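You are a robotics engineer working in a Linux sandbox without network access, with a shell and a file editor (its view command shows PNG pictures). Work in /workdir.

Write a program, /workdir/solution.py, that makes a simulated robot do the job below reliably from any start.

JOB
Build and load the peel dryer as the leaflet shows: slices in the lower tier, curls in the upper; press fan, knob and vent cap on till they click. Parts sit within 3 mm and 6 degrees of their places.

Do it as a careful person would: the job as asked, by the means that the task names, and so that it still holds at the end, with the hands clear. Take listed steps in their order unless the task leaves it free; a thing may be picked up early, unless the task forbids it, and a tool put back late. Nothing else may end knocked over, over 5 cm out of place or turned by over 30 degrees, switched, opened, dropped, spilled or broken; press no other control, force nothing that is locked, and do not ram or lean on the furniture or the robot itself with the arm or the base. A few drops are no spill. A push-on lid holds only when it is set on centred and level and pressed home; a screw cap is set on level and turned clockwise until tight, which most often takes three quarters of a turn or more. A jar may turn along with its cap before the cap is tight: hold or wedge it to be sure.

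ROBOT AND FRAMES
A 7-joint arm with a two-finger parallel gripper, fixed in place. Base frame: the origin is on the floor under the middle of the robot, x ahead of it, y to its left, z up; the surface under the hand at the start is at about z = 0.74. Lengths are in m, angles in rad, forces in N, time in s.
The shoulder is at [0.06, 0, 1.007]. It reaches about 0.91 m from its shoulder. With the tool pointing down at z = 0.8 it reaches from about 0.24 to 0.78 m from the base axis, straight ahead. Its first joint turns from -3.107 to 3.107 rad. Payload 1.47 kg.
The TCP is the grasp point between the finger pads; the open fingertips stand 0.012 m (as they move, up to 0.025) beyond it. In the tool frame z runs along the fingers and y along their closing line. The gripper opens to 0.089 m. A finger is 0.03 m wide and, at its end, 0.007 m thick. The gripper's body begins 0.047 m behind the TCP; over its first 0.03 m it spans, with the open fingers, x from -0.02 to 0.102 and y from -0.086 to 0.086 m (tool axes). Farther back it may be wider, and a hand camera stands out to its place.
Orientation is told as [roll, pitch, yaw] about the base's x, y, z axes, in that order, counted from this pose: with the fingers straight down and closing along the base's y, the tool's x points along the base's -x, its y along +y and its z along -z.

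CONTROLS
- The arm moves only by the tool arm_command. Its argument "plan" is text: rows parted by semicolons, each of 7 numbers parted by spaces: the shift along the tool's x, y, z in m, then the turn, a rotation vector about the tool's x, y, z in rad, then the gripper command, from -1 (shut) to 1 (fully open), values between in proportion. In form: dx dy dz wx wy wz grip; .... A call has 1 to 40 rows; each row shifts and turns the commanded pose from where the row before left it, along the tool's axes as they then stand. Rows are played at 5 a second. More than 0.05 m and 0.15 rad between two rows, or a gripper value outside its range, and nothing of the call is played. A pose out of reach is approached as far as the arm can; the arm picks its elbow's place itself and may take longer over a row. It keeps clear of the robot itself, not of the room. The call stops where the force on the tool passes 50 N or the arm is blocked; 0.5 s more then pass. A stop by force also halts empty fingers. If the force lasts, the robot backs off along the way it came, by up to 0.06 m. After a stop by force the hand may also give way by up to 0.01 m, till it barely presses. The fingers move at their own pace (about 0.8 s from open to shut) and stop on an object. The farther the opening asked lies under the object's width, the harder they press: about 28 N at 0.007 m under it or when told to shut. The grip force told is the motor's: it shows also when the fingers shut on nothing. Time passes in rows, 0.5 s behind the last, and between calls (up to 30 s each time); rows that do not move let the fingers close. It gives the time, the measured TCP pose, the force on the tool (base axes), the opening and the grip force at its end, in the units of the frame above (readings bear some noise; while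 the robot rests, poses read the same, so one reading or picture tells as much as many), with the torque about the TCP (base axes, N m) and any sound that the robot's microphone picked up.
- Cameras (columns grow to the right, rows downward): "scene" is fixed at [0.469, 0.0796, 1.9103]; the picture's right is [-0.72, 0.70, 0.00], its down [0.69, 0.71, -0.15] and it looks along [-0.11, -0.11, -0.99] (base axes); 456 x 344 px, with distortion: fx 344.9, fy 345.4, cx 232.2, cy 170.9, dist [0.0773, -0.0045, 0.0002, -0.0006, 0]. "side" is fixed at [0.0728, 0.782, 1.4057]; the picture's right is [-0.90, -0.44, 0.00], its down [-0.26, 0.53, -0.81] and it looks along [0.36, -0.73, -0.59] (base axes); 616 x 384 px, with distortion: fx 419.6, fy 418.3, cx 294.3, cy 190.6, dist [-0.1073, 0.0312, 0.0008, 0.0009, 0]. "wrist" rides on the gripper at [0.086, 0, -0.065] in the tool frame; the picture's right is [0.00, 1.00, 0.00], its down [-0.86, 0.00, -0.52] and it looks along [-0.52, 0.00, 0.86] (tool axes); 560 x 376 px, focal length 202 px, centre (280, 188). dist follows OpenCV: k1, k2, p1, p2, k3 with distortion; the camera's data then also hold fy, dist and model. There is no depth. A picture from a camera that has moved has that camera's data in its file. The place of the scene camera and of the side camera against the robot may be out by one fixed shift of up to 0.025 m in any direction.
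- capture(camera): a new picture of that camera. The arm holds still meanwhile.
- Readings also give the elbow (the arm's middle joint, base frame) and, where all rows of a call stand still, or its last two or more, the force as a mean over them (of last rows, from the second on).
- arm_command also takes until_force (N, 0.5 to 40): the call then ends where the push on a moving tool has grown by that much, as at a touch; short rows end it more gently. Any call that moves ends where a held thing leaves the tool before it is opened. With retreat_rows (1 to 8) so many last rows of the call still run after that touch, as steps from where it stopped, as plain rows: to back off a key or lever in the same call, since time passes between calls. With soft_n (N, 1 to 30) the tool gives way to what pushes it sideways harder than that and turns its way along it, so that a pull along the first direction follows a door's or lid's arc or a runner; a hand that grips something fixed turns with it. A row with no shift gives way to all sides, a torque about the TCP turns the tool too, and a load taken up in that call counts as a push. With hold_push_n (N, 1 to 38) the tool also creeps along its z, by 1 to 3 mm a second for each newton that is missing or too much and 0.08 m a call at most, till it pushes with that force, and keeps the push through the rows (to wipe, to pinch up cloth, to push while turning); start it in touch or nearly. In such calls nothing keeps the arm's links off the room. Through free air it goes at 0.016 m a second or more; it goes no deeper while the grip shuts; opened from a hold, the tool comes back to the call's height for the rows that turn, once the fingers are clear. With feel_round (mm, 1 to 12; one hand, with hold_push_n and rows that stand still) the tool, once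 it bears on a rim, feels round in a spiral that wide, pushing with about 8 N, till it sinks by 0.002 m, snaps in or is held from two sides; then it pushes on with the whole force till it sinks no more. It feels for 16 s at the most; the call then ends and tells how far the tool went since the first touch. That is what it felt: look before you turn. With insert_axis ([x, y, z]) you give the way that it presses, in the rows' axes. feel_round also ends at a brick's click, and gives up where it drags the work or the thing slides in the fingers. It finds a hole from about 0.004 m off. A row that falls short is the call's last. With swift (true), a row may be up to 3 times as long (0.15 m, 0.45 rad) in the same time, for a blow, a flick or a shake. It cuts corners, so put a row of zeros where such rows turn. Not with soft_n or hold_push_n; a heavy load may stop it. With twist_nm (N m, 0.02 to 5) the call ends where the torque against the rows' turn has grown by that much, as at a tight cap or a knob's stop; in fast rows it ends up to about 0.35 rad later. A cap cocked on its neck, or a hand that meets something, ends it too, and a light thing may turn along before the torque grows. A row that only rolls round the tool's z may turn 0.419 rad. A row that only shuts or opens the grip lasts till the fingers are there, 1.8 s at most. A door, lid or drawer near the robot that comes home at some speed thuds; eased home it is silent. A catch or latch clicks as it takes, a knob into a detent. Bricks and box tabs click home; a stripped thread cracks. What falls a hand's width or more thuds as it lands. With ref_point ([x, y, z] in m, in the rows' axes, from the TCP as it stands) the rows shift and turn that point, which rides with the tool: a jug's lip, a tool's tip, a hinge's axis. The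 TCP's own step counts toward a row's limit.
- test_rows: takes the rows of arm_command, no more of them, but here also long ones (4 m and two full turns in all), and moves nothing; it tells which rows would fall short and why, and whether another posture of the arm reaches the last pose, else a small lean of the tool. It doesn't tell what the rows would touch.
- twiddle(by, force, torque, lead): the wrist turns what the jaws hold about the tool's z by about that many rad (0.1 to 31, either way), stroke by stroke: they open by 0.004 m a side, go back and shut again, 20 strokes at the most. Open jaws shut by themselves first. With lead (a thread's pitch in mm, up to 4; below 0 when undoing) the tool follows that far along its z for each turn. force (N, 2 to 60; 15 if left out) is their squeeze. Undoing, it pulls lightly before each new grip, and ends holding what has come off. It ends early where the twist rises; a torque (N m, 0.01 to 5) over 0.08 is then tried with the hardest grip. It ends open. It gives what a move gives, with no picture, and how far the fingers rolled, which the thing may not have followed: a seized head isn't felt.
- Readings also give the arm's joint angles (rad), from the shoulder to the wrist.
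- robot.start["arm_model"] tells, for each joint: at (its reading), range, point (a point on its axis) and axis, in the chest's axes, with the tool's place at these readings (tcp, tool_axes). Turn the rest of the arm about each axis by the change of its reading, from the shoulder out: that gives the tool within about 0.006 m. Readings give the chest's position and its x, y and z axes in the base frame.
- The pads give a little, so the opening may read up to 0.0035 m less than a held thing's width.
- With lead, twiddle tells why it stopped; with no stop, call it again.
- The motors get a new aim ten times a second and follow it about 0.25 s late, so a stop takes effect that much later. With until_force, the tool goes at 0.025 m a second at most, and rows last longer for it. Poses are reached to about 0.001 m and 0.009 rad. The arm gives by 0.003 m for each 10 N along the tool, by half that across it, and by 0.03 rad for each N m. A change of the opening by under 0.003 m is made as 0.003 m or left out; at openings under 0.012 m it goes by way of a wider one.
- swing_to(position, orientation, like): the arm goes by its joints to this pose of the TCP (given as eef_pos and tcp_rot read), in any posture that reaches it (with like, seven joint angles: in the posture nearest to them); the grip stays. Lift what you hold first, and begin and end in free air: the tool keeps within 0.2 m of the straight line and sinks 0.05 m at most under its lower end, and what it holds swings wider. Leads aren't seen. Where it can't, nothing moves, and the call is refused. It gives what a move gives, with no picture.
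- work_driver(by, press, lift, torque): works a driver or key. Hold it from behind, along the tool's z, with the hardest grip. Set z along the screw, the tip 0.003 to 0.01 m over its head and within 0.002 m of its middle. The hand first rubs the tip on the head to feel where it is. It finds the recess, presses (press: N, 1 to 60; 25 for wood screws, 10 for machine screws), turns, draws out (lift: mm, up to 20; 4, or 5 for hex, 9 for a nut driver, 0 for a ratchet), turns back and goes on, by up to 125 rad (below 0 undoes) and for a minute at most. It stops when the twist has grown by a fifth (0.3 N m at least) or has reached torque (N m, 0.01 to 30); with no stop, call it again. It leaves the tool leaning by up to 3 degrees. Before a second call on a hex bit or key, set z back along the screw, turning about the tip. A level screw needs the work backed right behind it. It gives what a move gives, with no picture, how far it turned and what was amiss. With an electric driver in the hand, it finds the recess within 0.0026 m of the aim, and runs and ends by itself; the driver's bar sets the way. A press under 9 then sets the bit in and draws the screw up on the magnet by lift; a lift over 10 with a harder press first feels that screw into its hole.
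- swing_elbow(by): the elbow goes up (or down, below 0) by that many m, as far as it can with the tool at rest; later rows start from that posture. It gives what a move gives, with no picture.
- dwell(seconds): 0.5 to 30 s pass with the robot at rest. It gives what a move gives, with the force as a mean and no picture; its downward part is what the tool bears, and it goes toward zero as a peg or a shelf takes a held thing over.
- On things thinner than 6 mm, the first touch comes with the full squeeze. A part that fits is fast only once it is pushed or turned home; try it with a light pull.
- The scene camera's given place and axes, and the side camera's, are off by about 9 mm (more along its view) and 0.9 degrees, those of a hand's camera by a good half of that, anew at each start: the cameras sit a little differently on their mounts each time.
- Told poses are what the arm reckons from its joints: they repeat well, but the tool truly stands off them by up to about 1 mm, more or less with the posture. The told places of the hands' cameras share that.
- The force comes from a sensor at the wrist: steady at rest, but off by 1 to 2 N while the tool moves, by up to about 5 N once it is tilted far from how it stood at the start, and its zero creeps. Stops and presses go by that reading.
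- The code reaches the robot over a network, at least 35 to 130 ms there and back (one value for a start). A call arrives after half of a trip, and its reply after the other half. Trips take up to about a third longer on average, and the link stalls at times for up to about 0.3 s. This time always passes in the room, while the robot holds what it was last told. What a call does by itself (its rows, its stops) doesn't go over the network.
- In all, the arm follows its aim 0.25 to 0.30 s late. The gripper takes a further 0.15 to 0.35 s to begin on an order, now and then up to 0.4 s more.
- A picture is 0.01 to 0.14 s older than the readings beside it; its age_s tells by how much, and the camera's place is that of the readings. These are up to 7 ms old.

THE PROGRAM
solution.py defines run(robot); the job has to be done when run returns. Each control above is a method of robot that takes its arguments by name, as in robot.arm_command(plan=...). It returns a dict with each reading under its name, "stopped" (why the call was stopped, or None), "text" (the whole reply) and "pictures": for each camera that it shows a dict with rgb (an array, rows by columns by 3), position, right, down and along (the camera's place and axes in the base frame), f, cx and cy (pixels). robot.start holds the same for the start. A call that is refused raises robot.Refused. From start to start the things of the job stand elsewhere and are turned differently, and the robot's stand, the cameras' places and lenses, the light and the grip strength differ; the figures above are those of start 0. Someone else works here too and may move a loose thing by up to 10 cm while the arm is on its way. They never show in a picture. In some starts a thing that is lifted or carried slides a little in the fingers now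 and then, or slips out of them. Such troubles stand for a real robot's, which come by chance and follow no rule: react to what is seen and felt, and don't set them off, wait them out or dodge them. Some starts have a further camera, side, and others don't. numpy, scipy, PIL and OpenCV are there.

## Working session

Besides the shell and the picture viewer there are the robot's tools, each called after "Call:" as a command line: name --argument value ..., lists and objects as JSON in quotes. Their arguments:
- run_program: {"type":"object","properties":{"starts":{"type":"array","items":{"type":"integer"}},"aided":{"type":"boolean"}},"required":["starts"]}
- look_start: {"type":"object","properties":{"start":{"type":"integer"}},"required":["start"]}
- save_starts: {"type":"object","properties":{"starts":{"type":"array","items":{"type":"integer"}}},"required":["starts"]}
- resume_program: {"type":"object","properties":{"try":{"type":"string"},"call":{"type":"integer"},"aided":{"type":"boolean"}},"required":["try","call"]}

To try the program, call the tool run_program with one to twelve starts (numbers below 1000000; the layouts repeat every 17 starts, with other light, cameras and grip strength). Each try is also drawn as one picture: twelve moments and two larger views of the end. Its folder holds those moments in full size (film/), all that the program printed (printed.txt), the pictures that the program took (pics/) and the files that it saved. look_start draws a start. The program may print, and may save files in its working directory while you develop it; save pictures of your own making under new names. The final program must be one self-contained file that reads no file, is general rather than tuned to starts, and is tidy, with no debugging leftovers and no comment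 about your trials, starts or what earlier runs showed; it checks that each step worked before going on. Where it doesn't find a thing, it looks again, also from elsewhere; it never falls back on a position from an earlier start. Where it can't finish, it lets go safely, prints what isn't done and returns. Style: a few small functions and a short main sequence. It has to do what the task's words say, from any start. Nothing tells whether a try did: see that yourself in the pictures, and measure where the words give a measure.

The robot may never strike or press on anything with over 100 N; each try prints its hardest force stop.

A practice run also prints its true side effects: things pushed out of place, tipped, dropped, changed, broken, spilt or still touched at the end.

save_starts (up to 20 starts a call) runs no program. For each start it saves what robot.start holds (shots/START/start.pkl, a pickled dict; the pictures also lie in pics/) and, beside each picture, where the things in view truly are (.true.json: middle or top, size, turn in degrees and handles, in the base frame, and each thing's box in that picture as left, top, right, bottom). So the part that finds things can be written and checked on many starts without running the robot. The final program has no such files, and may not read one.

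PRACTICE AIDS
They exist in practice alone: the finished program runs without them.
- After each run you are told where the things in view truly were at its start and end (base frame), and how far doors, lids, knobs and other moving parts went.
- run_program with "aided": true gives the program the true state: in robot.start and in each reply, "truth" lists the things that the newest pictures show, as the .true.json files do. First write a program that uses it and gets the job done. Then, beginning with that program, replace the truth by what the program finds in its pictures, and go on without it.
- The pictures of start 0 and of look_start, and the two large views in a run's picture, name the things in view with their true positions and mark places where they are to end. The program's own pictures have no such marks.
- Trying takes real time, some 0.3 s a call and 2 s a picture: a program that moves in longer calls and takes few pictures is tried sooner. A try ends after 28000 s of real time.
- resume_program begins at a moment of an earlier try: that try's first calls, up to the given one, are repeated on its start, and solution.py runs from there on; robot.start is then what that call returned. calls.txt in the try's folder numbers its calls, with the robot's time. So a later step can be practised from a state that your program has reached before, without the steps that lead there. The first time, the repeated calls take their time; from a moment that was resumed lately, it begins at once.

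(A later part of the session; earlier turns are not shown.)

```bash
cd /workdir && sed -n 800,1160p solution.py
```

```text
        def room(route):
            return min(clearance(apply(T, points), solids) for A, B in zip([arm.hand] + route, route) for T in arm.arc(A, B, 20)[1:])

        if not arm.reaches(target):
            raise Trouble("out of reach")
        if arm.strayed() and not self.held:
            arm.move(pose(z=max(TABLE + 330 - arm.hand[2, 3], 0)) @ arm.aim)
        wanted, best = min(20, 0.7 * min(clearance(apply(T, points), solids) for T in (arm.hand, target))), None
        for height in (0, TABLE + 150, TABLE + 220, TABLE + 290, TABLE + 360):
            route = [via for T in (arm.hand, target) if T[2, 3] < height for via in raised(T, height)] + [target]
            best = max(best or (-np.inf,), (room(route), route), key=lambda option: option[0])
            if best[0] >= wanted:
                break
        if best[0] < min(wanted, 3):
            raise Trouble("no clear way")
        for T in best[1]:
            arm.swing(T)

    def carry(self, target):
        """Takes the held part to the target steadily, by the way on which it hangs lowest, so that it cannot fall far.

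        From close by the dryer, where the part may have been knocked askew, the hand goes slowly and stops at a touch.
        """
        arm, points, solids = self.arm, self.bulk(), self.obstacles()
        arc = arm.arc(arm.hand, target, 15) if arm.reaches(target) else []
        aside = np.cross([0, 0, 1], (target - arm.hand)[:3, 3]) / (apart(target, arm.hand) + 100)

        def lowest(T):
            at = apply(T, points)
            rises = TABLE + np.arange(21, 300, 5) - at[:, 2].min()
            return T[2, 3] + next((rise for rise in rises if clearance(at + [0, 0, rise], solids) > 9), np.inf)

        def way(bow):
            path = [pose(*aside * bow * sin(pi * k / (len(arc) - 1))) @ T for k, T in enumerate(arc)]
            heights = [lowest(T) for T in path[:-1]] + [max(lowest(target), target[2, 3])]
            for T, height in zip(path, minimum_filter1d(maximum_filter1d(heights, 9), 7)):
                T[2, 3] = height
            return np.mean(heights) + 0.02 * abs(bow), path

        ways = [way(bow) for bow in (0, 60, -60, 120, -120, 190, -190) if arc]
        path = cheapest(ways, lambda path, _: 0 if arm.reaches(*path[1:]) else np.inf)[1]
        route = path + [target] if path else [pose(z=40) @ arm.aim]
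        wary = clearance(apply(arm.hand, points), self.dryer()) < 20
        pace, options = (4, {"until_force": 25}) if wary else (20, {})
        if not arm.follow([T for A, B in zip([arm.aim] + route, route) for T in between(A, B, pace)], **options):
            arm.move(pose(z=50) @ arm.aim, 4, until_force=25)
            raise Trouble("the way was blocked")
        self.travel(target)

    def look_from(self, poses):
        views = []
        for T in poses:
            try:
                self.travel(T)
                views.append(self.look())
            except Trouble:
                continue
        return views

    def overviews(self, azimuth):
        """Pictures of the whole bench, from other spots in each round."""
        shift, self.rounds = (0, 9, -9)[self.rounds % 3], self.rounds + 1
        spots = [(-32, 440, 0), (-26, 620, 35), (0, 540, 35), (26, 620, 35), (32, 440, 0)]
        height = TABLE + 320 + abs(3 * shift)
        return self.look_from(pose(yaw=azimuth + radians(turn + shift)) @ pose(reach, 0, height, pitch=radians(lean), yaw=pi)
                              for turn, reach, lean in spots)

    def refresh(self, views, span, kinds=LOOSE, least=SURE):
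        """Brings the list of loose things up to date with what these pictures show, searching them for these kinds."""
        views, found = [view.behind(self.dryer()) for view in views], []
        for thing in self.loose:
            showing = [view for view in views if view.shows(thing.kind, thing.pose) > 0.8]
            if showing:
                anew, score = settle(thing.kind, thing.pose, showing, trust=TRUST), likeness(thing.kind, thing.pose, showing, TRUST)
                thing = anew if anew.score > score + 0.04 else Thing(thing.kind, thing.pose, score)
            found.append(thing)
        for view, kind in product(views, [kind for kind in kinds if sum(thing.kind is kind for thing in self.built) < kind.count]):
            for T in view.search(kind, pose(*apply(view.hand, [-50, 0, 0])[:2], TABLE + 8), span):
                known = any(thing.kind is kind and thing.score > 0.7 and apart(thing.pose, T) < 12 for thing in found)
                if not known and apart(T, self.base) > 70 and view.shows(kind, T) > 0.5 and likeness(kind, T, [view]) > 0.15:
                    thing = settle(kind, T, [view] + [other for other in views if other is not view], (0, -8, 7))
                    found += [thing] * bool(thing.score > least)
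        self.loose = distinct(found, FAINT)

    def survey(self, kinds):
        self.refresh(self.overviews(np.arctan2(self.base[1, 3], self.base[0, 3])), 400, kinds, FAINT)

    def hunt(self, kinds, spot):
        """Looks from three sides under a spot for a part that may have come to rest at any height and tilt."""
        x, y, z = spot[:3, 3]
        sides = [[pose(x, y, z, pitch=lean, yaw=bearing(spot) + pi) @ pose(yaw=turn) @ pose(0, 0, 130) for lean in (0, 0.3, 0.6, 0.9)]
                 for turn in (-2.1, 0, 2.1)]
        views = [view.behind(self.dryer()) for view in self.look_from(T for side in sides for T in self.arm.within_reach(side))]
        known = [thing.pose for thing in self.listed(kinds)]
        known += [self.base @ thing.pose for thing in self.built if thing.kind in kinds]
        level = [pose(x, y, height) for height in np.arange(TABLE, z + 5, 8)]

        def new(kind, T):
            showing = sum(view.shows(kind, T) > 0.6 for view in views)
            return showing > 1 and all(distance(T, other) > 15 for other in known)

        found = []
        for planes in (level, [T for plane in level[::2] for T in leaning(plane, (0.35, 0.7), 8)]):
            for kind in kinds:
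                starts = [T for plane, view in product(planes, views) for T in view.search(kind, plane, 110) if new(kind, T)]
                starts.sort(key=lambda T: -likeness(kind, T, views))
                found += [thing for thing in (settle(kind, T, views) for T in starts[:6]) if new(kind, thing.pose)]
            if any(thing.score > 0.8 for thing in found):
                break
        for thing in distinct(found)[:1]:
            if thing.kind.period:
                thing.pose = nearest_turn(thing.pose, spot @ inv(thing.kind.upright), thing.kind.period)
            self.loose.append(thing)

    def recheck(self, kinds, things):
        """Strikes doubtful things from the list, and hunts for parts of these kinds where they seemed to be."""
        for thing in things:
            self.loose.remove(thing)
            self.hunt(kinds, pose(z=35) @ thing.pose @ thing.kind.upright)

    def begin(self):
        """Finds the base, calibrates the camera on it, and finds the leaflet and the parts."""
        start = np.arctan2(self.arm.hand[1, 3], self.arm.hand[0, 3])
        for turn in (0, 0.7, -0.7, 1.4, -1.4):
            first = self.look_from([pose(yaw=start + turn) @ pose(430, 0, TABLE + 390, pitch=radians(15), yaw=pi)])
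            found = [settle(BASE, T, first) for view in first for T in view.search(BASE, pose(*view.hand[:2, 3], TABLE), 520)]
            base = max(found, key=lambda thing: thing.score, default=None)
            if base and base.score > 0.65:
                break
        else:
            raise Trouble("the base was not found")
        x, y, _, _, _, yaw = numbers(base.pose)
        far = self.overviews(np.arctan2(y, x))
        near = self.look_from(pose(x, y, TABLE + height, yaw=bearing(base.pose) + radians(turn)) @ pose(25)
                              for turn, height in ((45, 260), (135, 190), (225, 260), (315, 190)))
        self.base = calibrate(self.camera, near + first + far[::2], pose(x, y, TABLE, yaw=yaw))
        self.built = [Thing(BASE, np.eye(4))]
        self.find_leaflet(far)
        self.refresh([view.behind(self.leaflet) for view in first + far], 400)
        self.holder = [solid for thing in self.loose if thing.kind is FILTER for solid in moved(HOLDER, thing.pose)]
        spots = [pose(*(a.pose + b.pose)[:2, 3] / 2, TABLE) for a, b in combinations_with_replacement(self.loose, 2)]
        self.spots = [spot for spot in spots if all(apart(spot, thing.pose) > 50 for thing in self.loose if thing.kind is SLICE)]

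    def find_leaflet(self, views):
        """Finds the leaflet's stand, which the arm has to keep clear of; it looks again until the stand shows plainly."""
        near = pose(*self.base[:2, 3], TABLE, yaw=bearing(self.base))
        for least in (0.8, 0.65, SURE):
            views = views or self.overviews(np.arctan2(near[1, 3], near[0, 3]))
            starts = [T @ pose(0, shift) for view in views for T in view.search(LEAFLET, near, 450)[:2] for shift in (0, -16, 16)]
            fits = [fit(LEAFLET, T, views, [20, 20, 2, 0.005, 0.02, 0.1]) for T in starts]
            found, views = distinct([Thing(LEAFLET, T, likeness(LEAFLET, T, views)) for T in fits], least), []
            if found:
                self.leaflet = found[0].solids()
                return
        raise Trouble("the leaflet was not found")

    def track(self, views):
        """Measures anew where the dryer stands, by its topmost frame."""
        top = [thing for thing in self.built if thing.kind in (BASE, TIER, LID)][-1]
        kind, was = top.kind, pose(*self.base[:2, 3], TABLE, yaw=numbers(self.base)[5]) @ top.pose
        views, slack = [view.behind(self.dryer(but=top)) for view in views], [5, 5, 0.7, 0.002, 0.002, 0.05]
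        if sum(len(view.trace(kind, was)[0]) for view in views) < 15:
            return

        def best(T, starts):
            fits = [T] + [fit(kind, start, views, slack) for start in starts]
            return max(fits, key=lambda F: likeness(kind, F, views, TRUST) + 0.04 * (F is T))

        T = fit(kind, was, views, slack)
        if likeness(kind, T, views, TRUST) < 0.6:
            T = best(T, [nearest_turn(start, was, kind.period) for view in views for start in view.search(kind, was, 120)])
        # The rim's inner edge may have been taken for its outer one.
        for x, y in ((6, 0), (0, 6)):
            T = best(T, [T @ pose(x, y), T @ pose(-x, -y)])
        if likeness(kind, T, views, TRUST) < 0.4:
            raise Trouble("the dryer is not clearly seen")
        self.base = T @ inv(top.pose)
        if kind is BASE or apart(self.base, self.footing) > 7:
            self.footing = self.base

    def watch_held(self, view):
        """Measures how the held part sits in the fingers; a slide or turn is believed only where it shows plainly."""
        kind, was, views = self.held.kind, self.held.pose, [view.in_hand(hand_solids(self.arm.opening))]
        if not (self.arm.holds() or self.arm.keeps()):
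            raise Trouble(f"the {kind.name} is no longer in the fingers")
        if kind is FILTER:
            return
        turn, tilt = 0.1 * bool(kind.period), 0.01 if kind.radius > 50 else 0.002
        T = fit(kind, was, views, [2, 2, 0.1, tilt, tilt, turn])
        yaws = np.linspace(-0.3, 0.3, 25) if kind.period and support(kind, T, views) < 0.4 else [0]
        slid = max((fit(kind, pose(z=-drop) @ was @ pose(yaw=yaw), views, [1.5, 1.5, 4, 0.06, 0.06, turn])
                    for drop, yaw in product((0, 3, 6, 9), yaws)), key=lambda T: support(kind, T, views))
        if apart(T, was) > 2 or support(kind, slid, views) > support(kind, T, views) + (0.03 if kind.radius > 50 else 0.15):
            T = slid
        elif kind.radius < 50:
            T = pose(0.7 * (was - T)[0, 3]) @ T
        self.held = Thing(kind, T, support(kind, T, views))


# ---------------------------------------------------------------- planning

HOVER = 14
TRIES = 6


def grip_pose(grip, spin, lean, offset, rise):
    """The hand's pose on a part, with the fingers' low corner at the wanted height."""
    corner = np.copysign(min(15 * np.cos(lean), 1.5 / np.tan(abs(lean) + 1e-6)), lean)
    return (pose(yaw=spin) @ pose(corner + offset, 0, grip.tips + rise, pitch=lean)
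            @ pose(-np.copysign(15, lean), 0, fingertip(grip.width)))


def spread(grip, taking):
    """The opening with which the fingers come to a part or leave it."""
    return grip.width + ((10 if grip.soft else 16) if taking else (4.5 if grip.soft else 9))


def top_view(kind, hand):
    return hand @ pose(50, 0, 200 if kind.radius > 50 else 150)


def seat_view(kind, hand):
    return pose(z=80 if kind.radius > 50 else 60) @ hand @ pose(30)


def crowding(points, poses, solids):
    """A cost that grows as the hand comes near to things."""
    room = min(clearance(apply(T, points), solids) for T in poses)
    return np.inf if room < 0.2 else 6 / min(room, 12) - 0.5


def awkwardness(hand):
    """A cost for leaning the hand and for turning its camera toward the robot."""
    lean = np.arccos(min(hand[2, 2], 1))
    return lean * (5 + 2 * lean) + 0.3 * (1 + np.cos(numbers(hand)[5] - bearing(hand))) if lean < 1.25 else np.inf


def plan_seat(bench, step, seats, grip, held, but=None):
    """The cost, and the seat turned as it suits the hand, for a part that sits in the hand at held."""
    points, solids = hand_points(spread(grip, False)), bench.obstacles(but)

    def hand(seat):
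        return bench.base @ seat @ pose(z=step.fall) @ inv(held)

    def extra(seat, limit):
        T = hand(seat)
        cost = crowding(points, [T, pose(z=15) @ T, T @ pose(z=25)], solids)
        return cost if cost < limit and T[2, 2] > cos(step.lean) and bench.arm.reaches(T, seat_view(step.kind, T)) else np.inf

    return cheapest([(awkwardness(hand(seat @ turn)), seat @ turn) for seat in seats for turn in step.kind.turns], extra)


def grounded(hand, points):
    """Whether the gripper, behind its fingers, comes down to the bench."""
    return apply(hand, points[points[:, 2] > 10])[:, 2].min() < TABLE + 13


def rests(kind, held, points):
    """Poses of the hand that stand its part on the table under the origin, each with a cost for the part's tilt."""
    tilt, side = np.arccos(min(held[2, 2], 1)), np.arctan2(held[1, 2], held[0, 2])
    for lean in np.linspace(0, tilt, int(tilt / 0.06) + 2):
        hand = pose(pitch=-lean) @ pose(yaw=-side)
        hand = pose(*-(hand @ held)[:2, 3], TABLE - apply(hand @ held, kind.bounds)[:, 2].min()) @ hand
        if lean < 1.25 and not grounded(hand, points):
            yield 30 * (tilt - lean) + np.clip(TABLE - apply(hand, points)[:, 2].min(), 0, 12) / 3, hand


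def plan_grip(bench, step, seats, part, steady, rough=False):
    """The hand's pose on the part that serves best to take it and to seat it, or else to right it.

    If rough, the part is taken to lie level where that leaves a way to grip it.
    """
    grip, at, onward = GRIPS[part.kind], levelled(part.pose) if rough else part.pose, {}
    floor = box(-2000, 2000, -2000, 2000, 0, TABLE - 8 if at[2, 2] > 0.99 else apply(at, part.kind.bounds)[:, 2].min() - 1)
    points, solids = hand_points(spread(grip, True)), np.array(bench.obstacles(but=part) + [floor])

    def then(held):
        righting = 25 + min(cost + awkwardness(hand) for cost, hand in rests(step.kind, held, points))
        return min(righting, plan_seat(bench, step, seats, grip, held, part)[0]) if part.kind is step.kind else righting

    def extra(choice, limit):
        T = at @ grip_pose(grip, *choice)
        way = [T, T @ pose(z=20), T @ pose(z=45), pose(z=50) @ T, pose(z=90) @ T] + [top_view(part.kind, T)] * (not steady)
        shape = (choice[0] * bool(part.kind.period), *choice[1:])
        if onward.get(shape, 0) > limit or grounded(T, points) or not bench.arm.reaches(*way[::2], way[-1]):
            return np.inf
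        cost = crowding(points, way, solids)
        if cost < limit and shape not in onward:
            onward[shape] = then(inv(grip_pose(grip, *shape)) @ part.kind.upright)
        return cost + onward.get(shape, np.inf)

    def cost(choice):
        T = at @ grip_pose(grip, *choice)
        repeats = sum((T[:3, 1] @ other[:3, 1]) ** 2 for other in bench.tried if distance(T, other) < 30)
        hiding = bool(part.kind.period) * sin(2 * choice[0]) ** 2
        return awkwardness(T) + 0.5 * choice[3] + steady * angle(T, bench.arm.hand) + (6 if grip.soft else 2) * repeats + hiding

    leans = radians([0, 10, 20, 30, 37, 44, 50, 56, 62, -10, -20, -27, -35, -44, -54])
    offsets = grip.offsets + grip.corners if at[2, 2] < 0.95 else grip.offsets
    choice = cheapest([(cost(choice), choice) for choice in product(grip.spins, leans, offsets, grip.rises)], extra)[1]
    if choice is None and rough and part.pose[2, 2] < 0.95:
        return plan_grip(bench, step, seats, part, steady)
    if choice is None:
        raise Trouble(f"there is no way to grip the {part.kind.name}")
    return at @ grip_pose(grip, *choice)


def by_merit(bench, kind, spots):
    """Spots for a part outside the dryer, the best first: roomy, near, easy to reach and not tried before."""
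    solids = np.array(bench.obstacles())

    def drawback(spot):
        room = clearance(apply(spot, [[0, 0, 12]]), solids, kind.radius + 70)
        used = sum(apart(spot, T) < 40 for T in bench.tried)
        return apart(spot, bench.arm.hand) / 200 + abs(norm(spot[:2, 3]) - 580) / 80 - room / 15 + 2 * used

    return sorted((spot for spot in spots if apart(spot, bench.base) > 100), key=drawback)


def plan_rest(bench):
    """The hand's pose that holds its part over a free spot, as upright as the hand allows."""
    kind, points, solids, spots = bench.held.kind, bench.bulk(), np.array(bench.obstacles()), []
    for spot in by_merit(bench, kind, bench.spots):
        spots += [spot] * all(apart(spot, other) > 60 for other in spots)
    options = [(cost + 0.5 * rank, pose(*spot[:2, 3], yaw=yaw) @ hand) for cost, hand in rests(kind, bench.held.pose, points)
               for rank, spot in enumerate(spots[:5]) for yaw in np.arange(12) * pi / 6]

    def extra(T, _):
        return crowding(points, [T, T @ pose(z=25)], solids) if bench.arm.reaches(T, pose(z=40) @ T) else np.inf

    hand = cheapest([(cost + awkwardness(T), T) for cost, T in options], extra)[1]
    if hand is None:
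        raise Trouble(f"there is no place to set the {kind.name} down")
    return pose(z=TABLE + 21 - apply(hand, points)[:, 2].min()) @ hand


# ---------------------------------------------------------------- sliding

def reach_down(bench, tips, opening, shift=pose()):
    """Brings the fingers over the one of these fingertip poses that leaves most room, shifted too. Returns the hand's pose there."""
    points, solids, hands = hand_points(opening), np.array(bench.obstacles()), [T @ pose(z=fingertip(opening)) for T in tips]

    def extra(T, _):
        way = [T, shift @ T, pose(z=70) @ T, pose(z=60) @ shift @ T]
        within = bench.arm.reaches(*way[2:]) and all(bench.arm.joints_for(low, bend=0.45) is not None for low in way[:2])
        return crowding(points, way, solids) if within and not grounded(T, points) else np.inf

    hand = cheapest([(awkwardness(T), T) for T in hands], extra)[1]
    if hand is None:
        raise Trouble("the fingers cannot reach the part")
    bench.arm.grip(opening)
    bench.travel(pose(z=70) @ hand)
    return hand


def slide(bench, tips, opening, shift):
    """Sets the fingers lightly on a part, in one of these fingertip poses, and draws it along by the shift."""
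    arm, hand = bench.arm, reach_down(bench, tips, opening, shift)
    arm.move(hand, 4, until_force=3)
    if distance(arm.hand, hand) < 8 and not arm.move(pose(z=-8) @ hand, 0.3, until_force=2):
```

```bash
cd /workdir && sed -n 1160,1510p solution.py
```

```text
    if distance(arm.hand, hand) < 8 and not arm.move(pose(z=-8) @ hand, 0.3, until_force=2):
        arm.move(shift @ arm.aim, max(0.4, apart(shift, pose()) / 39), hold_push_n=2, insert_axis=arm.downward())
        arm.aim = arm.hand
    arm.move(pose(z=60) @ arm.aim, 5)
    arm.grip(60)


def coax(bench, thing, seat, attempt):
    """Slides a piece of food to its seat, the fingers turned anew each time; a slice that is far off is tipped, to pass the grid."""
    height, place = thing.kind.bounds[:, 2].max(), bench.base @ seat
    top, shift = pose(*apply(thing.pose, [0, 0, height / 2]) + [0, 0, height / 2 + 4]), pose(*(place - thing.pose)[:2, 3])
    if thing.kind is SLICE and apart(thing.pose, place) > 4 and attempt % 3:
        side = top @ pose(yaw=numbers(bench.base)[5] + np.arctan2(seat[1, 3], seat[0, 3]) + 1.1 * (-1) ** attempt) @ pose(16)
        slide(bench, [side @ pose(pitch=0.12) @ pose(-15, yaw=yaw) for yaw in (0, pi)], 0, shift)
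    else:
        slide(bench, [top @ pose(yaw=1.1 * attempt + yaw) for yaw in (0, pi)], 14, shift)


def draw_out(bench, step):
    """Slides a part that cannot be gripped where it lies some way toward the other parts' places, and looks for it there."""
    parts = [thing for thing in bench.listed(step.forms) if thing.pose[2, 3] < TABLE + 20]
    if not parts:
        return
    bench.loose.remove(parts[0])
    points, solids = apply(parts[0].pose, parts[0].kind.bounds), np.array(bench.obstacles())
    at = pose(*points[:, :2].mean(axis=0), TABLE)
    top = at @ pose(z=points[:, 2].max() + 4 - TABLE, yaw=bearing(at))
    tips = [top @ pose(-5 * (lean > 0.9), pitch=lean, yaw=yaw) @ pose(-7 if quarter % 2 else -15, yaw=quarter * pi / 2)
            for lean, yaw, quarter in product((0.1, 0.3, 0.5, 0.7, 0.8, 0.88, 0.95, 1.1), np.arange(24) * pi / 12, range(4))]
    headings = {0.4 * round(np.arctan2(*(spot - at)[1::-1, 3]) / 0.4) for spot in bench.spots if apart(spot, at) > 50}
    for end in by_merit(bench, step.kind, [at @ pose(60 * cos(heading), 60 * sin(heading)) for heading in headings]):
        with suppress(Trouble):
            if all(clearance(apply(T, points), solids) > -2 for T in between(pose(), end @ inv(at), 10)):
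                slide(bench, tips, 0, end @ inv(at))
                bench.hunt(step.forms, pose(z=30) @ end)
                return


# ---------------------------------------------------------------- taking

def choose(bench, step, seats):
    """The part of the step's kind to take next, and the hand's pose on it; None if there is none."""
    for part in sorted(bench.listed(step.forms), key=lambda thing: (thing.score < 0.6, apart(thing.pose, bench.base))):
        with suppress(Trouble):
            return part, plan_grip(bench, step, seats, part, 0, rough=True)
    return None, None


def find(bench, step, seats):
    """Goes to look down on a part of the step's kind. Returns the part and the picture."""
    searches = [lambda: bench.survey(step.forms), lambda: bench.hunt(step.forms, bench.base @ step.seats[0] @ pose(z=50)),
                lambda: bench.recheck(step.forms, bench.listed(step.forms)), lambda: draw_out(bench, step)]
    for _ in range(10):
        part, hand = choose(bench, step, seats)
        if part is None and not searches:
            break
        if part is None:
            searches.pop(0)()
            continue
        bench.travel(top_view(part.kind, hand))
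        view = bench.look()
        bench.refresh([view], 150)
        for thing in [thing for thing in bench.loose if thing.kind is part.kind and apart(thing.pose, part.pose) < 15]:
            if thing.score > SURE:
                return thing, view
            bench.loose.remove(thing)
    raise Trouble(f"no {step.kind.name} was found that can be gripped")


def measure(bench, step, seats, part, top):
    """Looks at the part from where the fingers will come at it. Returns the hand's pose on it."""
    views, hand = [top.behind(bench.dryer())], plan_grip(bench, step, seats, part, 1, rough=True)
    for _ in range(3):
        bench.travel(hand @ pose(z=45))
        views.append(bench.look().behind(bench.dryer()))
        part.pose = settle(part.kind, part.pose, views, (0, -4, 4), TRUST, (0.35, 0.7)).pose
        if support(part.kind, part.pose, views[-1:]) < 0.35:
            bench.recheck(step.forms, [part])
            raise Trouble(f"the {part.kind.name} is not where it seemed")
        hand = plan_grip(bench, step, seats, part, 3)
        if angle(hand, bench.arm.hand) < 0.3:
            break
    return hand


def close(arm, grip, misses):
    """Shuts the fingers on the part, a little farther for each earlier miss. Returns whether they have it firmly."""
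    arm.grip(grip.width - grip.pinch - 0.5 * min(misses, 3))
    return arm.holds(FIRM) and abs(arm.opening - grip.width) < (1.5 if arm.stopped else 4)


def take(bench, step, seats):
    """Finds a part, grips it and lifts it; if the hold proves weak, the part is put straight back."""
    part, top = find(bench, step, seats)
    arm, grip, part.score = bench.arm, GRIPS[part.kind], 0.5
    arm.grip(spread(grip, True))
    hand = measure(bench, step, seats, part, top)
    bench.travel(hand @ pose(z=35))
    misses = sum(distance(hand, other) < 30 for other in bench.tried)
    bench.tried.append(hand)
    if not arm.move(hand, 2.5, until_force=5):
        arm.move(arm.hand @ pose(z=1.5))
        if distance(arm.hand, hand) > 6:
            raise Trouble(f"the fingers met something on the way to the {part.kind.name}")
    if not close(arm, grip, misses):
        raise Trouble(f"the fingers missed the {part.kind.name}")
    bench.loose.remove(part)
    bench.held, bench.grip = Thing(step.kind, inv(arm.hand) @ part.pose @ part.kind.upright), grip
    if not (arm.play(between(arm.aim, pose(z=10) @ arm.aim, 5)) and arm.holds(FIRM)):
        if arm.holds():
            arm.move(hand, 0.6, until_force=2.5)
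            arm.grip(spread(grip, False))
        raise Trouble(f"the {part.kind.name} did not lift")


def let_go(bench):
    arm = bench.arm
    arm.grip(max(spread(bench.grip, False), arm.opening + 4) if bench.held else arm.opening + 4)
    bench.held = None
    arm.move(arm.aim @ pose(z=25), 5)
    arm.move(pose(z=40) @ arm.aim)


def set_down(bench):
    """Stands what the hand holds on a free spot and takes the hand clear. Returns where the part was let go."""
    arm, held = bench.arm, bench.held
    with suppress(Trouble):
        if held and arm.holds():
            bench.carry(plan_rest(bench))
    with suppress(Trouble):
        if held and arm.holds():
            arm.move(pose(z=TABLE - 3 - apply(arm.aim, bench.bulk())[:, 2].min()) @ arm.aim, 0.6, until_force=2.5)
    spot = arm.hand @ held.pose if held else None
    let_go(bench)
    return spot


def recover(bench, step, trouble):
    """Frees the hand after a mishap, and sees how the part now lies."""
    print(f"Trying again: {trouble}.")
    with suppress(Trouble):
        spot = set_down(bench)
        if spot is not None:
            bench.hunt(step.forms, pose(z=10) @ spot)


# ---------------------------------------------------------------- seating

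def standoff(kind, error):
    """How far above their places the points of a part are, given its pose in its seat's frame."""
    return apply(error, kind.bounds)[:, 2] - kind.bounds[:, 2]


def lower(bench, step, seat, attempt):
    """Leads the held part down into its seat, a little differently at each attempt. Returns whether it went in."""
    arm, kind, place = bench.arm, step.kind, bench.base @ seat
    nudge = pose(*0.6 * np.sqrt(attempt) * np.array([np.cos(2.4 * attempt), np.sin(2.4 * attempt)]))
    corner = nearest_turn(pose(), inv(seat) if kind is FILTER else inv(bench.held.pose) @ pose(yaw=pi / 4 + pi * attempt), kind.period)
    way = [pose(z=step.entry) @ corner @ stage @ inv(corner) for stage in step.way]
    goal = step.fall if step.soft else step.fall - 4
    if kind in (TIER, LID):
        # The joint's play is used to bring the stack back over the housing.
        way[-1] = pose(*np.clip((inv(place) @ bench.footing @ seat)[:2, 3], -0.8, 0.8)) @ way[-1]
    end = pose(*way[-1][:2, 3], goal) if way else pose(z=goal)

    def hand(shift):
        return place @ nudge @ shift @ inv(bench.held.pose)

    def height():
        if kind.radius > 50:
            bench.watch_held(bench.look())
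        return standoff(kind, inv(place) @ arm.hand @ bench.held.pose).max()

    if kind is FILTER:
        # The first touch on the pocket tells how far the filter hangs out of the fingers.
        arm.move(hand(pose(z=6) @ way.pop(0)), 1, until_force=4)
        arm.move(hand(pose(z=-1) @ way[0]), 0.5, until_force=2.5)
        bench.held.pose = inv(arm.hand) @ pose(z=min((hand(way[0]) - arm.hand)[2, 3] + 0.8, 0)) @ arm.hand @ bench.held.pose
    if way:
        all(arm.move(hand(stage), 1, until_force=12) for stage in way)
        if height() > step.entry - 1:
            return False
    else:
        arm.move(hand(pose(z=step.entry + 3)), 2, until_force=3)
    arm.move(hand(end), 0.6, until_force=3)
    if step.clicks and height() > step.entry - 3:
        arm.feel_round()
    if height() > (step.fall + 2.5 if step.soft else step.entry - 2):
        return False
    if step.top and "snap" not in arm.sounds:
        arm.move(pose(z=goal - height()) @ arm.aim, 0.8, until_force=16)
        arm.move(arm.hand)
    return True


def seat_part(bench, step, seats):
    """Carries the held part to a seat, sets it in and lets go."""
    arm = bench.arm

    def hand(height):
        return bench.base @ seat @ pose(z=height) @ inv(bench.held.pose)

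    for attempt in range(TRIES):
        seat, was = plan_seat(bench, step, seats, bench.grip, bench.held.pose)[1], bench.base
        if seat is None or bench.grip is not GRIPS[step.kind]:
            raise Trouble(f"the {step.kind.name} has to be set down and gripped anew")
        bench.carry(seat_view(step.kind, hand(step.fall)))
        above = bench.look()
        bench.watch_held(above)
        bench.track([above])
        if apart(was, bench.base) > 10:
            continue
        arm.move(hand(step.entry + HOVER), 5, until_force=4)
        near = bench.look()
        bench.watch_held(near)
        bench.track([above, near])
        if lower(bench, step, seat, attempt):
            return let_go(bench)
        height = standoff(step.kind, inv(bench.base @ seat) @ arm.hand @ bench.held.pose).min()
        arm.move(pose(z=step.entry + HOVER - height) @ arm.aim, 4)
    raise Trouble(f"the {step.kind.name} does not go in")


def press_home(bench, step):
    """Presses on the part's top with shut fingers, harder by stages. Returns whether it went home."""
    arm = bench.arm
    if "snap" in arm.sounds:
        return True
    bench.built, bench.loose = ([thing for thing in things if thing.kind not in step.forms] for things in (bench.built, bench.loose))
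    hand = reach_down(bench, [bench.base @ step.seats[0] @ pose(*step.top) @ turn for turn in step.kind.turns], 0)
    arm.move(hand @ pose(z=step.entry + 2), 5, until_force=5)
    rest, touched = arm.force, not arm.move(hand @ pose(z=-4), 0.8, until_force=4)
    touch = target = arm.hand
    while touched and "snap" not in arm.sounds and (arm.force - rest)[2] < 39 and (hand - target)[2, 3] < 28:
        if not step.clicks and (arm.hand - hand)[2, 3] < 0:
            break
        target = pose(*0.1 * (arm.force - rest)[:2], -1.5) @ target
        touched = arm.move(target, 0.8)
    down = touched and abs(arm.hand - hand)[2, 3] < 2
    arm.move(touch @ pose(z=2), 2)
    arm.move(hand @ pose(z=70), 6)
    arm.grip(60)
    return "snap" in arm.sounds if step.clicks else down


# ---------------------------------------------------------------- checking

def look_over(bench, step):
    """Pictures of the step's seats from two spots; the dryer's place is measured anew in them."""
    middle = bench.base @ np.mean(step.seats, axis=0)
    outline, solids = apply(middle, step.kind.outline[:, :3]), bench.dryer()

    def spots(turn):
        above = pose(*middle[:3, 3], yaw=bearing(bench.base) + pi + turn)
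        return [above @ pose(50, 0, 150, pitch=0.2), above @ pose(-35, 0, 120, pitch=0.2)]

    def cost(turn):
        return abs(turn) + 4 * hidden(outline, (spots(turn)[1] @ bench.camera.mount)[:3, 3], solids).mean()

    for turn in sorted(np.arange(-4, 4) * pi / 4, key=cost):
        views = bench.look_from(spots(turn)) if bench.arm.reaches(*spots(turn)) else []
        if len(views) == 2:
            with suppress(Trouble):
                if step.kind not in (TIER, LID):
                    bench.track(views)
            return [view.behind(bench.dryer()) for view in views]
    raise Trouble("the dryer cannot be looked over")


def inspect(bench, step, tolerance, proud):
    """Counts the parts that stand at most proud above the step's seats as built, others there as loose.

    Returns the food that lies raised, or farther than the tolerance from its seat.
    """
    bench.built = [thing for thing in bench.built if not any(thing.pose is seat for seat in step.seats)]
    kind, views, awry = step.kind, look_over(bench, step), []
    starts = [bench.base @ seat for seat in step.seats] + views[0].search(kind, bench.base @ np.mean(step.seats, axis=0), 75)
    for thing in distinct(settle(kind, T, views, np.arange(0, step.entry + 3, 4), TRUST) for T in starts)[:kind.count]:
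        bench.loose = [other for other in bench.loose if other.kind is not kind or distance(other.pose, thing.pose) > 20]
        seat = min(step.seats, key=lambda seat: apart(bench.base @ seat, thing.pose))
        error = inv(bench.base @ seat) @ thing.pose
        lift = np.abs(standoff(kind, error)).max()
        if step.soft and apart(error, pose()) < 25 and not any(other.pose is seat for other in bench.built):
            level = fit(SEATED[kind], bench.base @ seat @ pose(*error[:2, 3]), views, [3, 3, 0.2, 0.002, 0.002, 0])
            if likeness(kind, level, views, TRUST) > thing.score - 0.12:
                thing.pose, lift = level, 0
            awry += [(thing, seat)] * bool(lift >= 4 or apart(thing.pose, bench.base @ seat) > tolerance)
        elif step.soft or apart(error, pose()) > 8 or lift > proud:
            bench.loose.append(thing)
            continue
        bench.built.append(Thing(kind, seat))
    return awry


def carry_out(bench, step):
    """Does one step of the leaflet, trying again until it is seen, felt or heard to be done."""
    def free():
        return [seat for seat in step.seats if not any(thing.pose is seat for thing in bench.built)]

    bench.arm.sounds, bench.tried, awry, coaxed = "", [], [], 0
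    for attempt in range(TRIES * (1 + len(step.seats))):
        try:
            for thing, seat in awry:
                bench.built = [other for other in bench.built if other.pose is not seat]
                coaxed += 1
                coax(bench, thing, seat, coaxed)
            if free() and not awry:
                take(bench, step, free())
                seat_part(bench, step, free())
            if step.top and press_home(bench, step):
                return bench.built.append(Thing(step.kind, step.seats[0]))
        except Trouble as trouble:
            recover(bench, step, trouble)
        proud = step.entry if step.top and not (step.clicks and attempt % 2) else 4
        awry = inspect(bench, step, min(1.4 + 0.1 * coaxed, 2.6), proud)
        if not (free() or awry or step.top):
            return None
    raise Trouble(f"the {step.kind.name} could not be fitted")


def square_up(bench):
    """Centres the stack, whose joints have play, over the housing: the fingers pinch the cap where it belongs."""
    arm, step = bench.arm, STEPS[-1]
    for _ in range(4):
        views, place = look_over(bench, step), bench.footing @ step.seats[0]
        x, y = (fit(CAP, bench.base @ step.seats[0], views, [4, 4, 1, 0.002, 0.002, 0]) - place)[:2, 3]
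        if np.hypot(x, y) < 1.3:
            return
        hand = reach_down(bench, [pose(*place[:3, 3], yaw=np.arctan2(y, x) + turn) @ pose(z=13) for turn in (-pi / 2, pi / 2)], 52)
        if arm.move(hand, 3, until_force=3):
            arm.grip(34)
            arm.grip(52)
        arm.move(pose(z=70) @ arm.aim, 5)
    raise Trouble("the stack does not stay in the middle")


def run(robot):
    bench, left = Bench(robot), list(STEPS)
    try:
        bench.begin()
        while left:
            carry_out(bench, left[0])
            left.pop(0)
        square_up(bench)
        print("The dryer is built and loaded.")
    except Trouble as trouble:
        with suppress(Trouble):
            set_down(bench)
        print(f"Stopped: {trouble}. Not done: {', '.join(step.kind.name for step in left) or 'centring the stack'}.")
```

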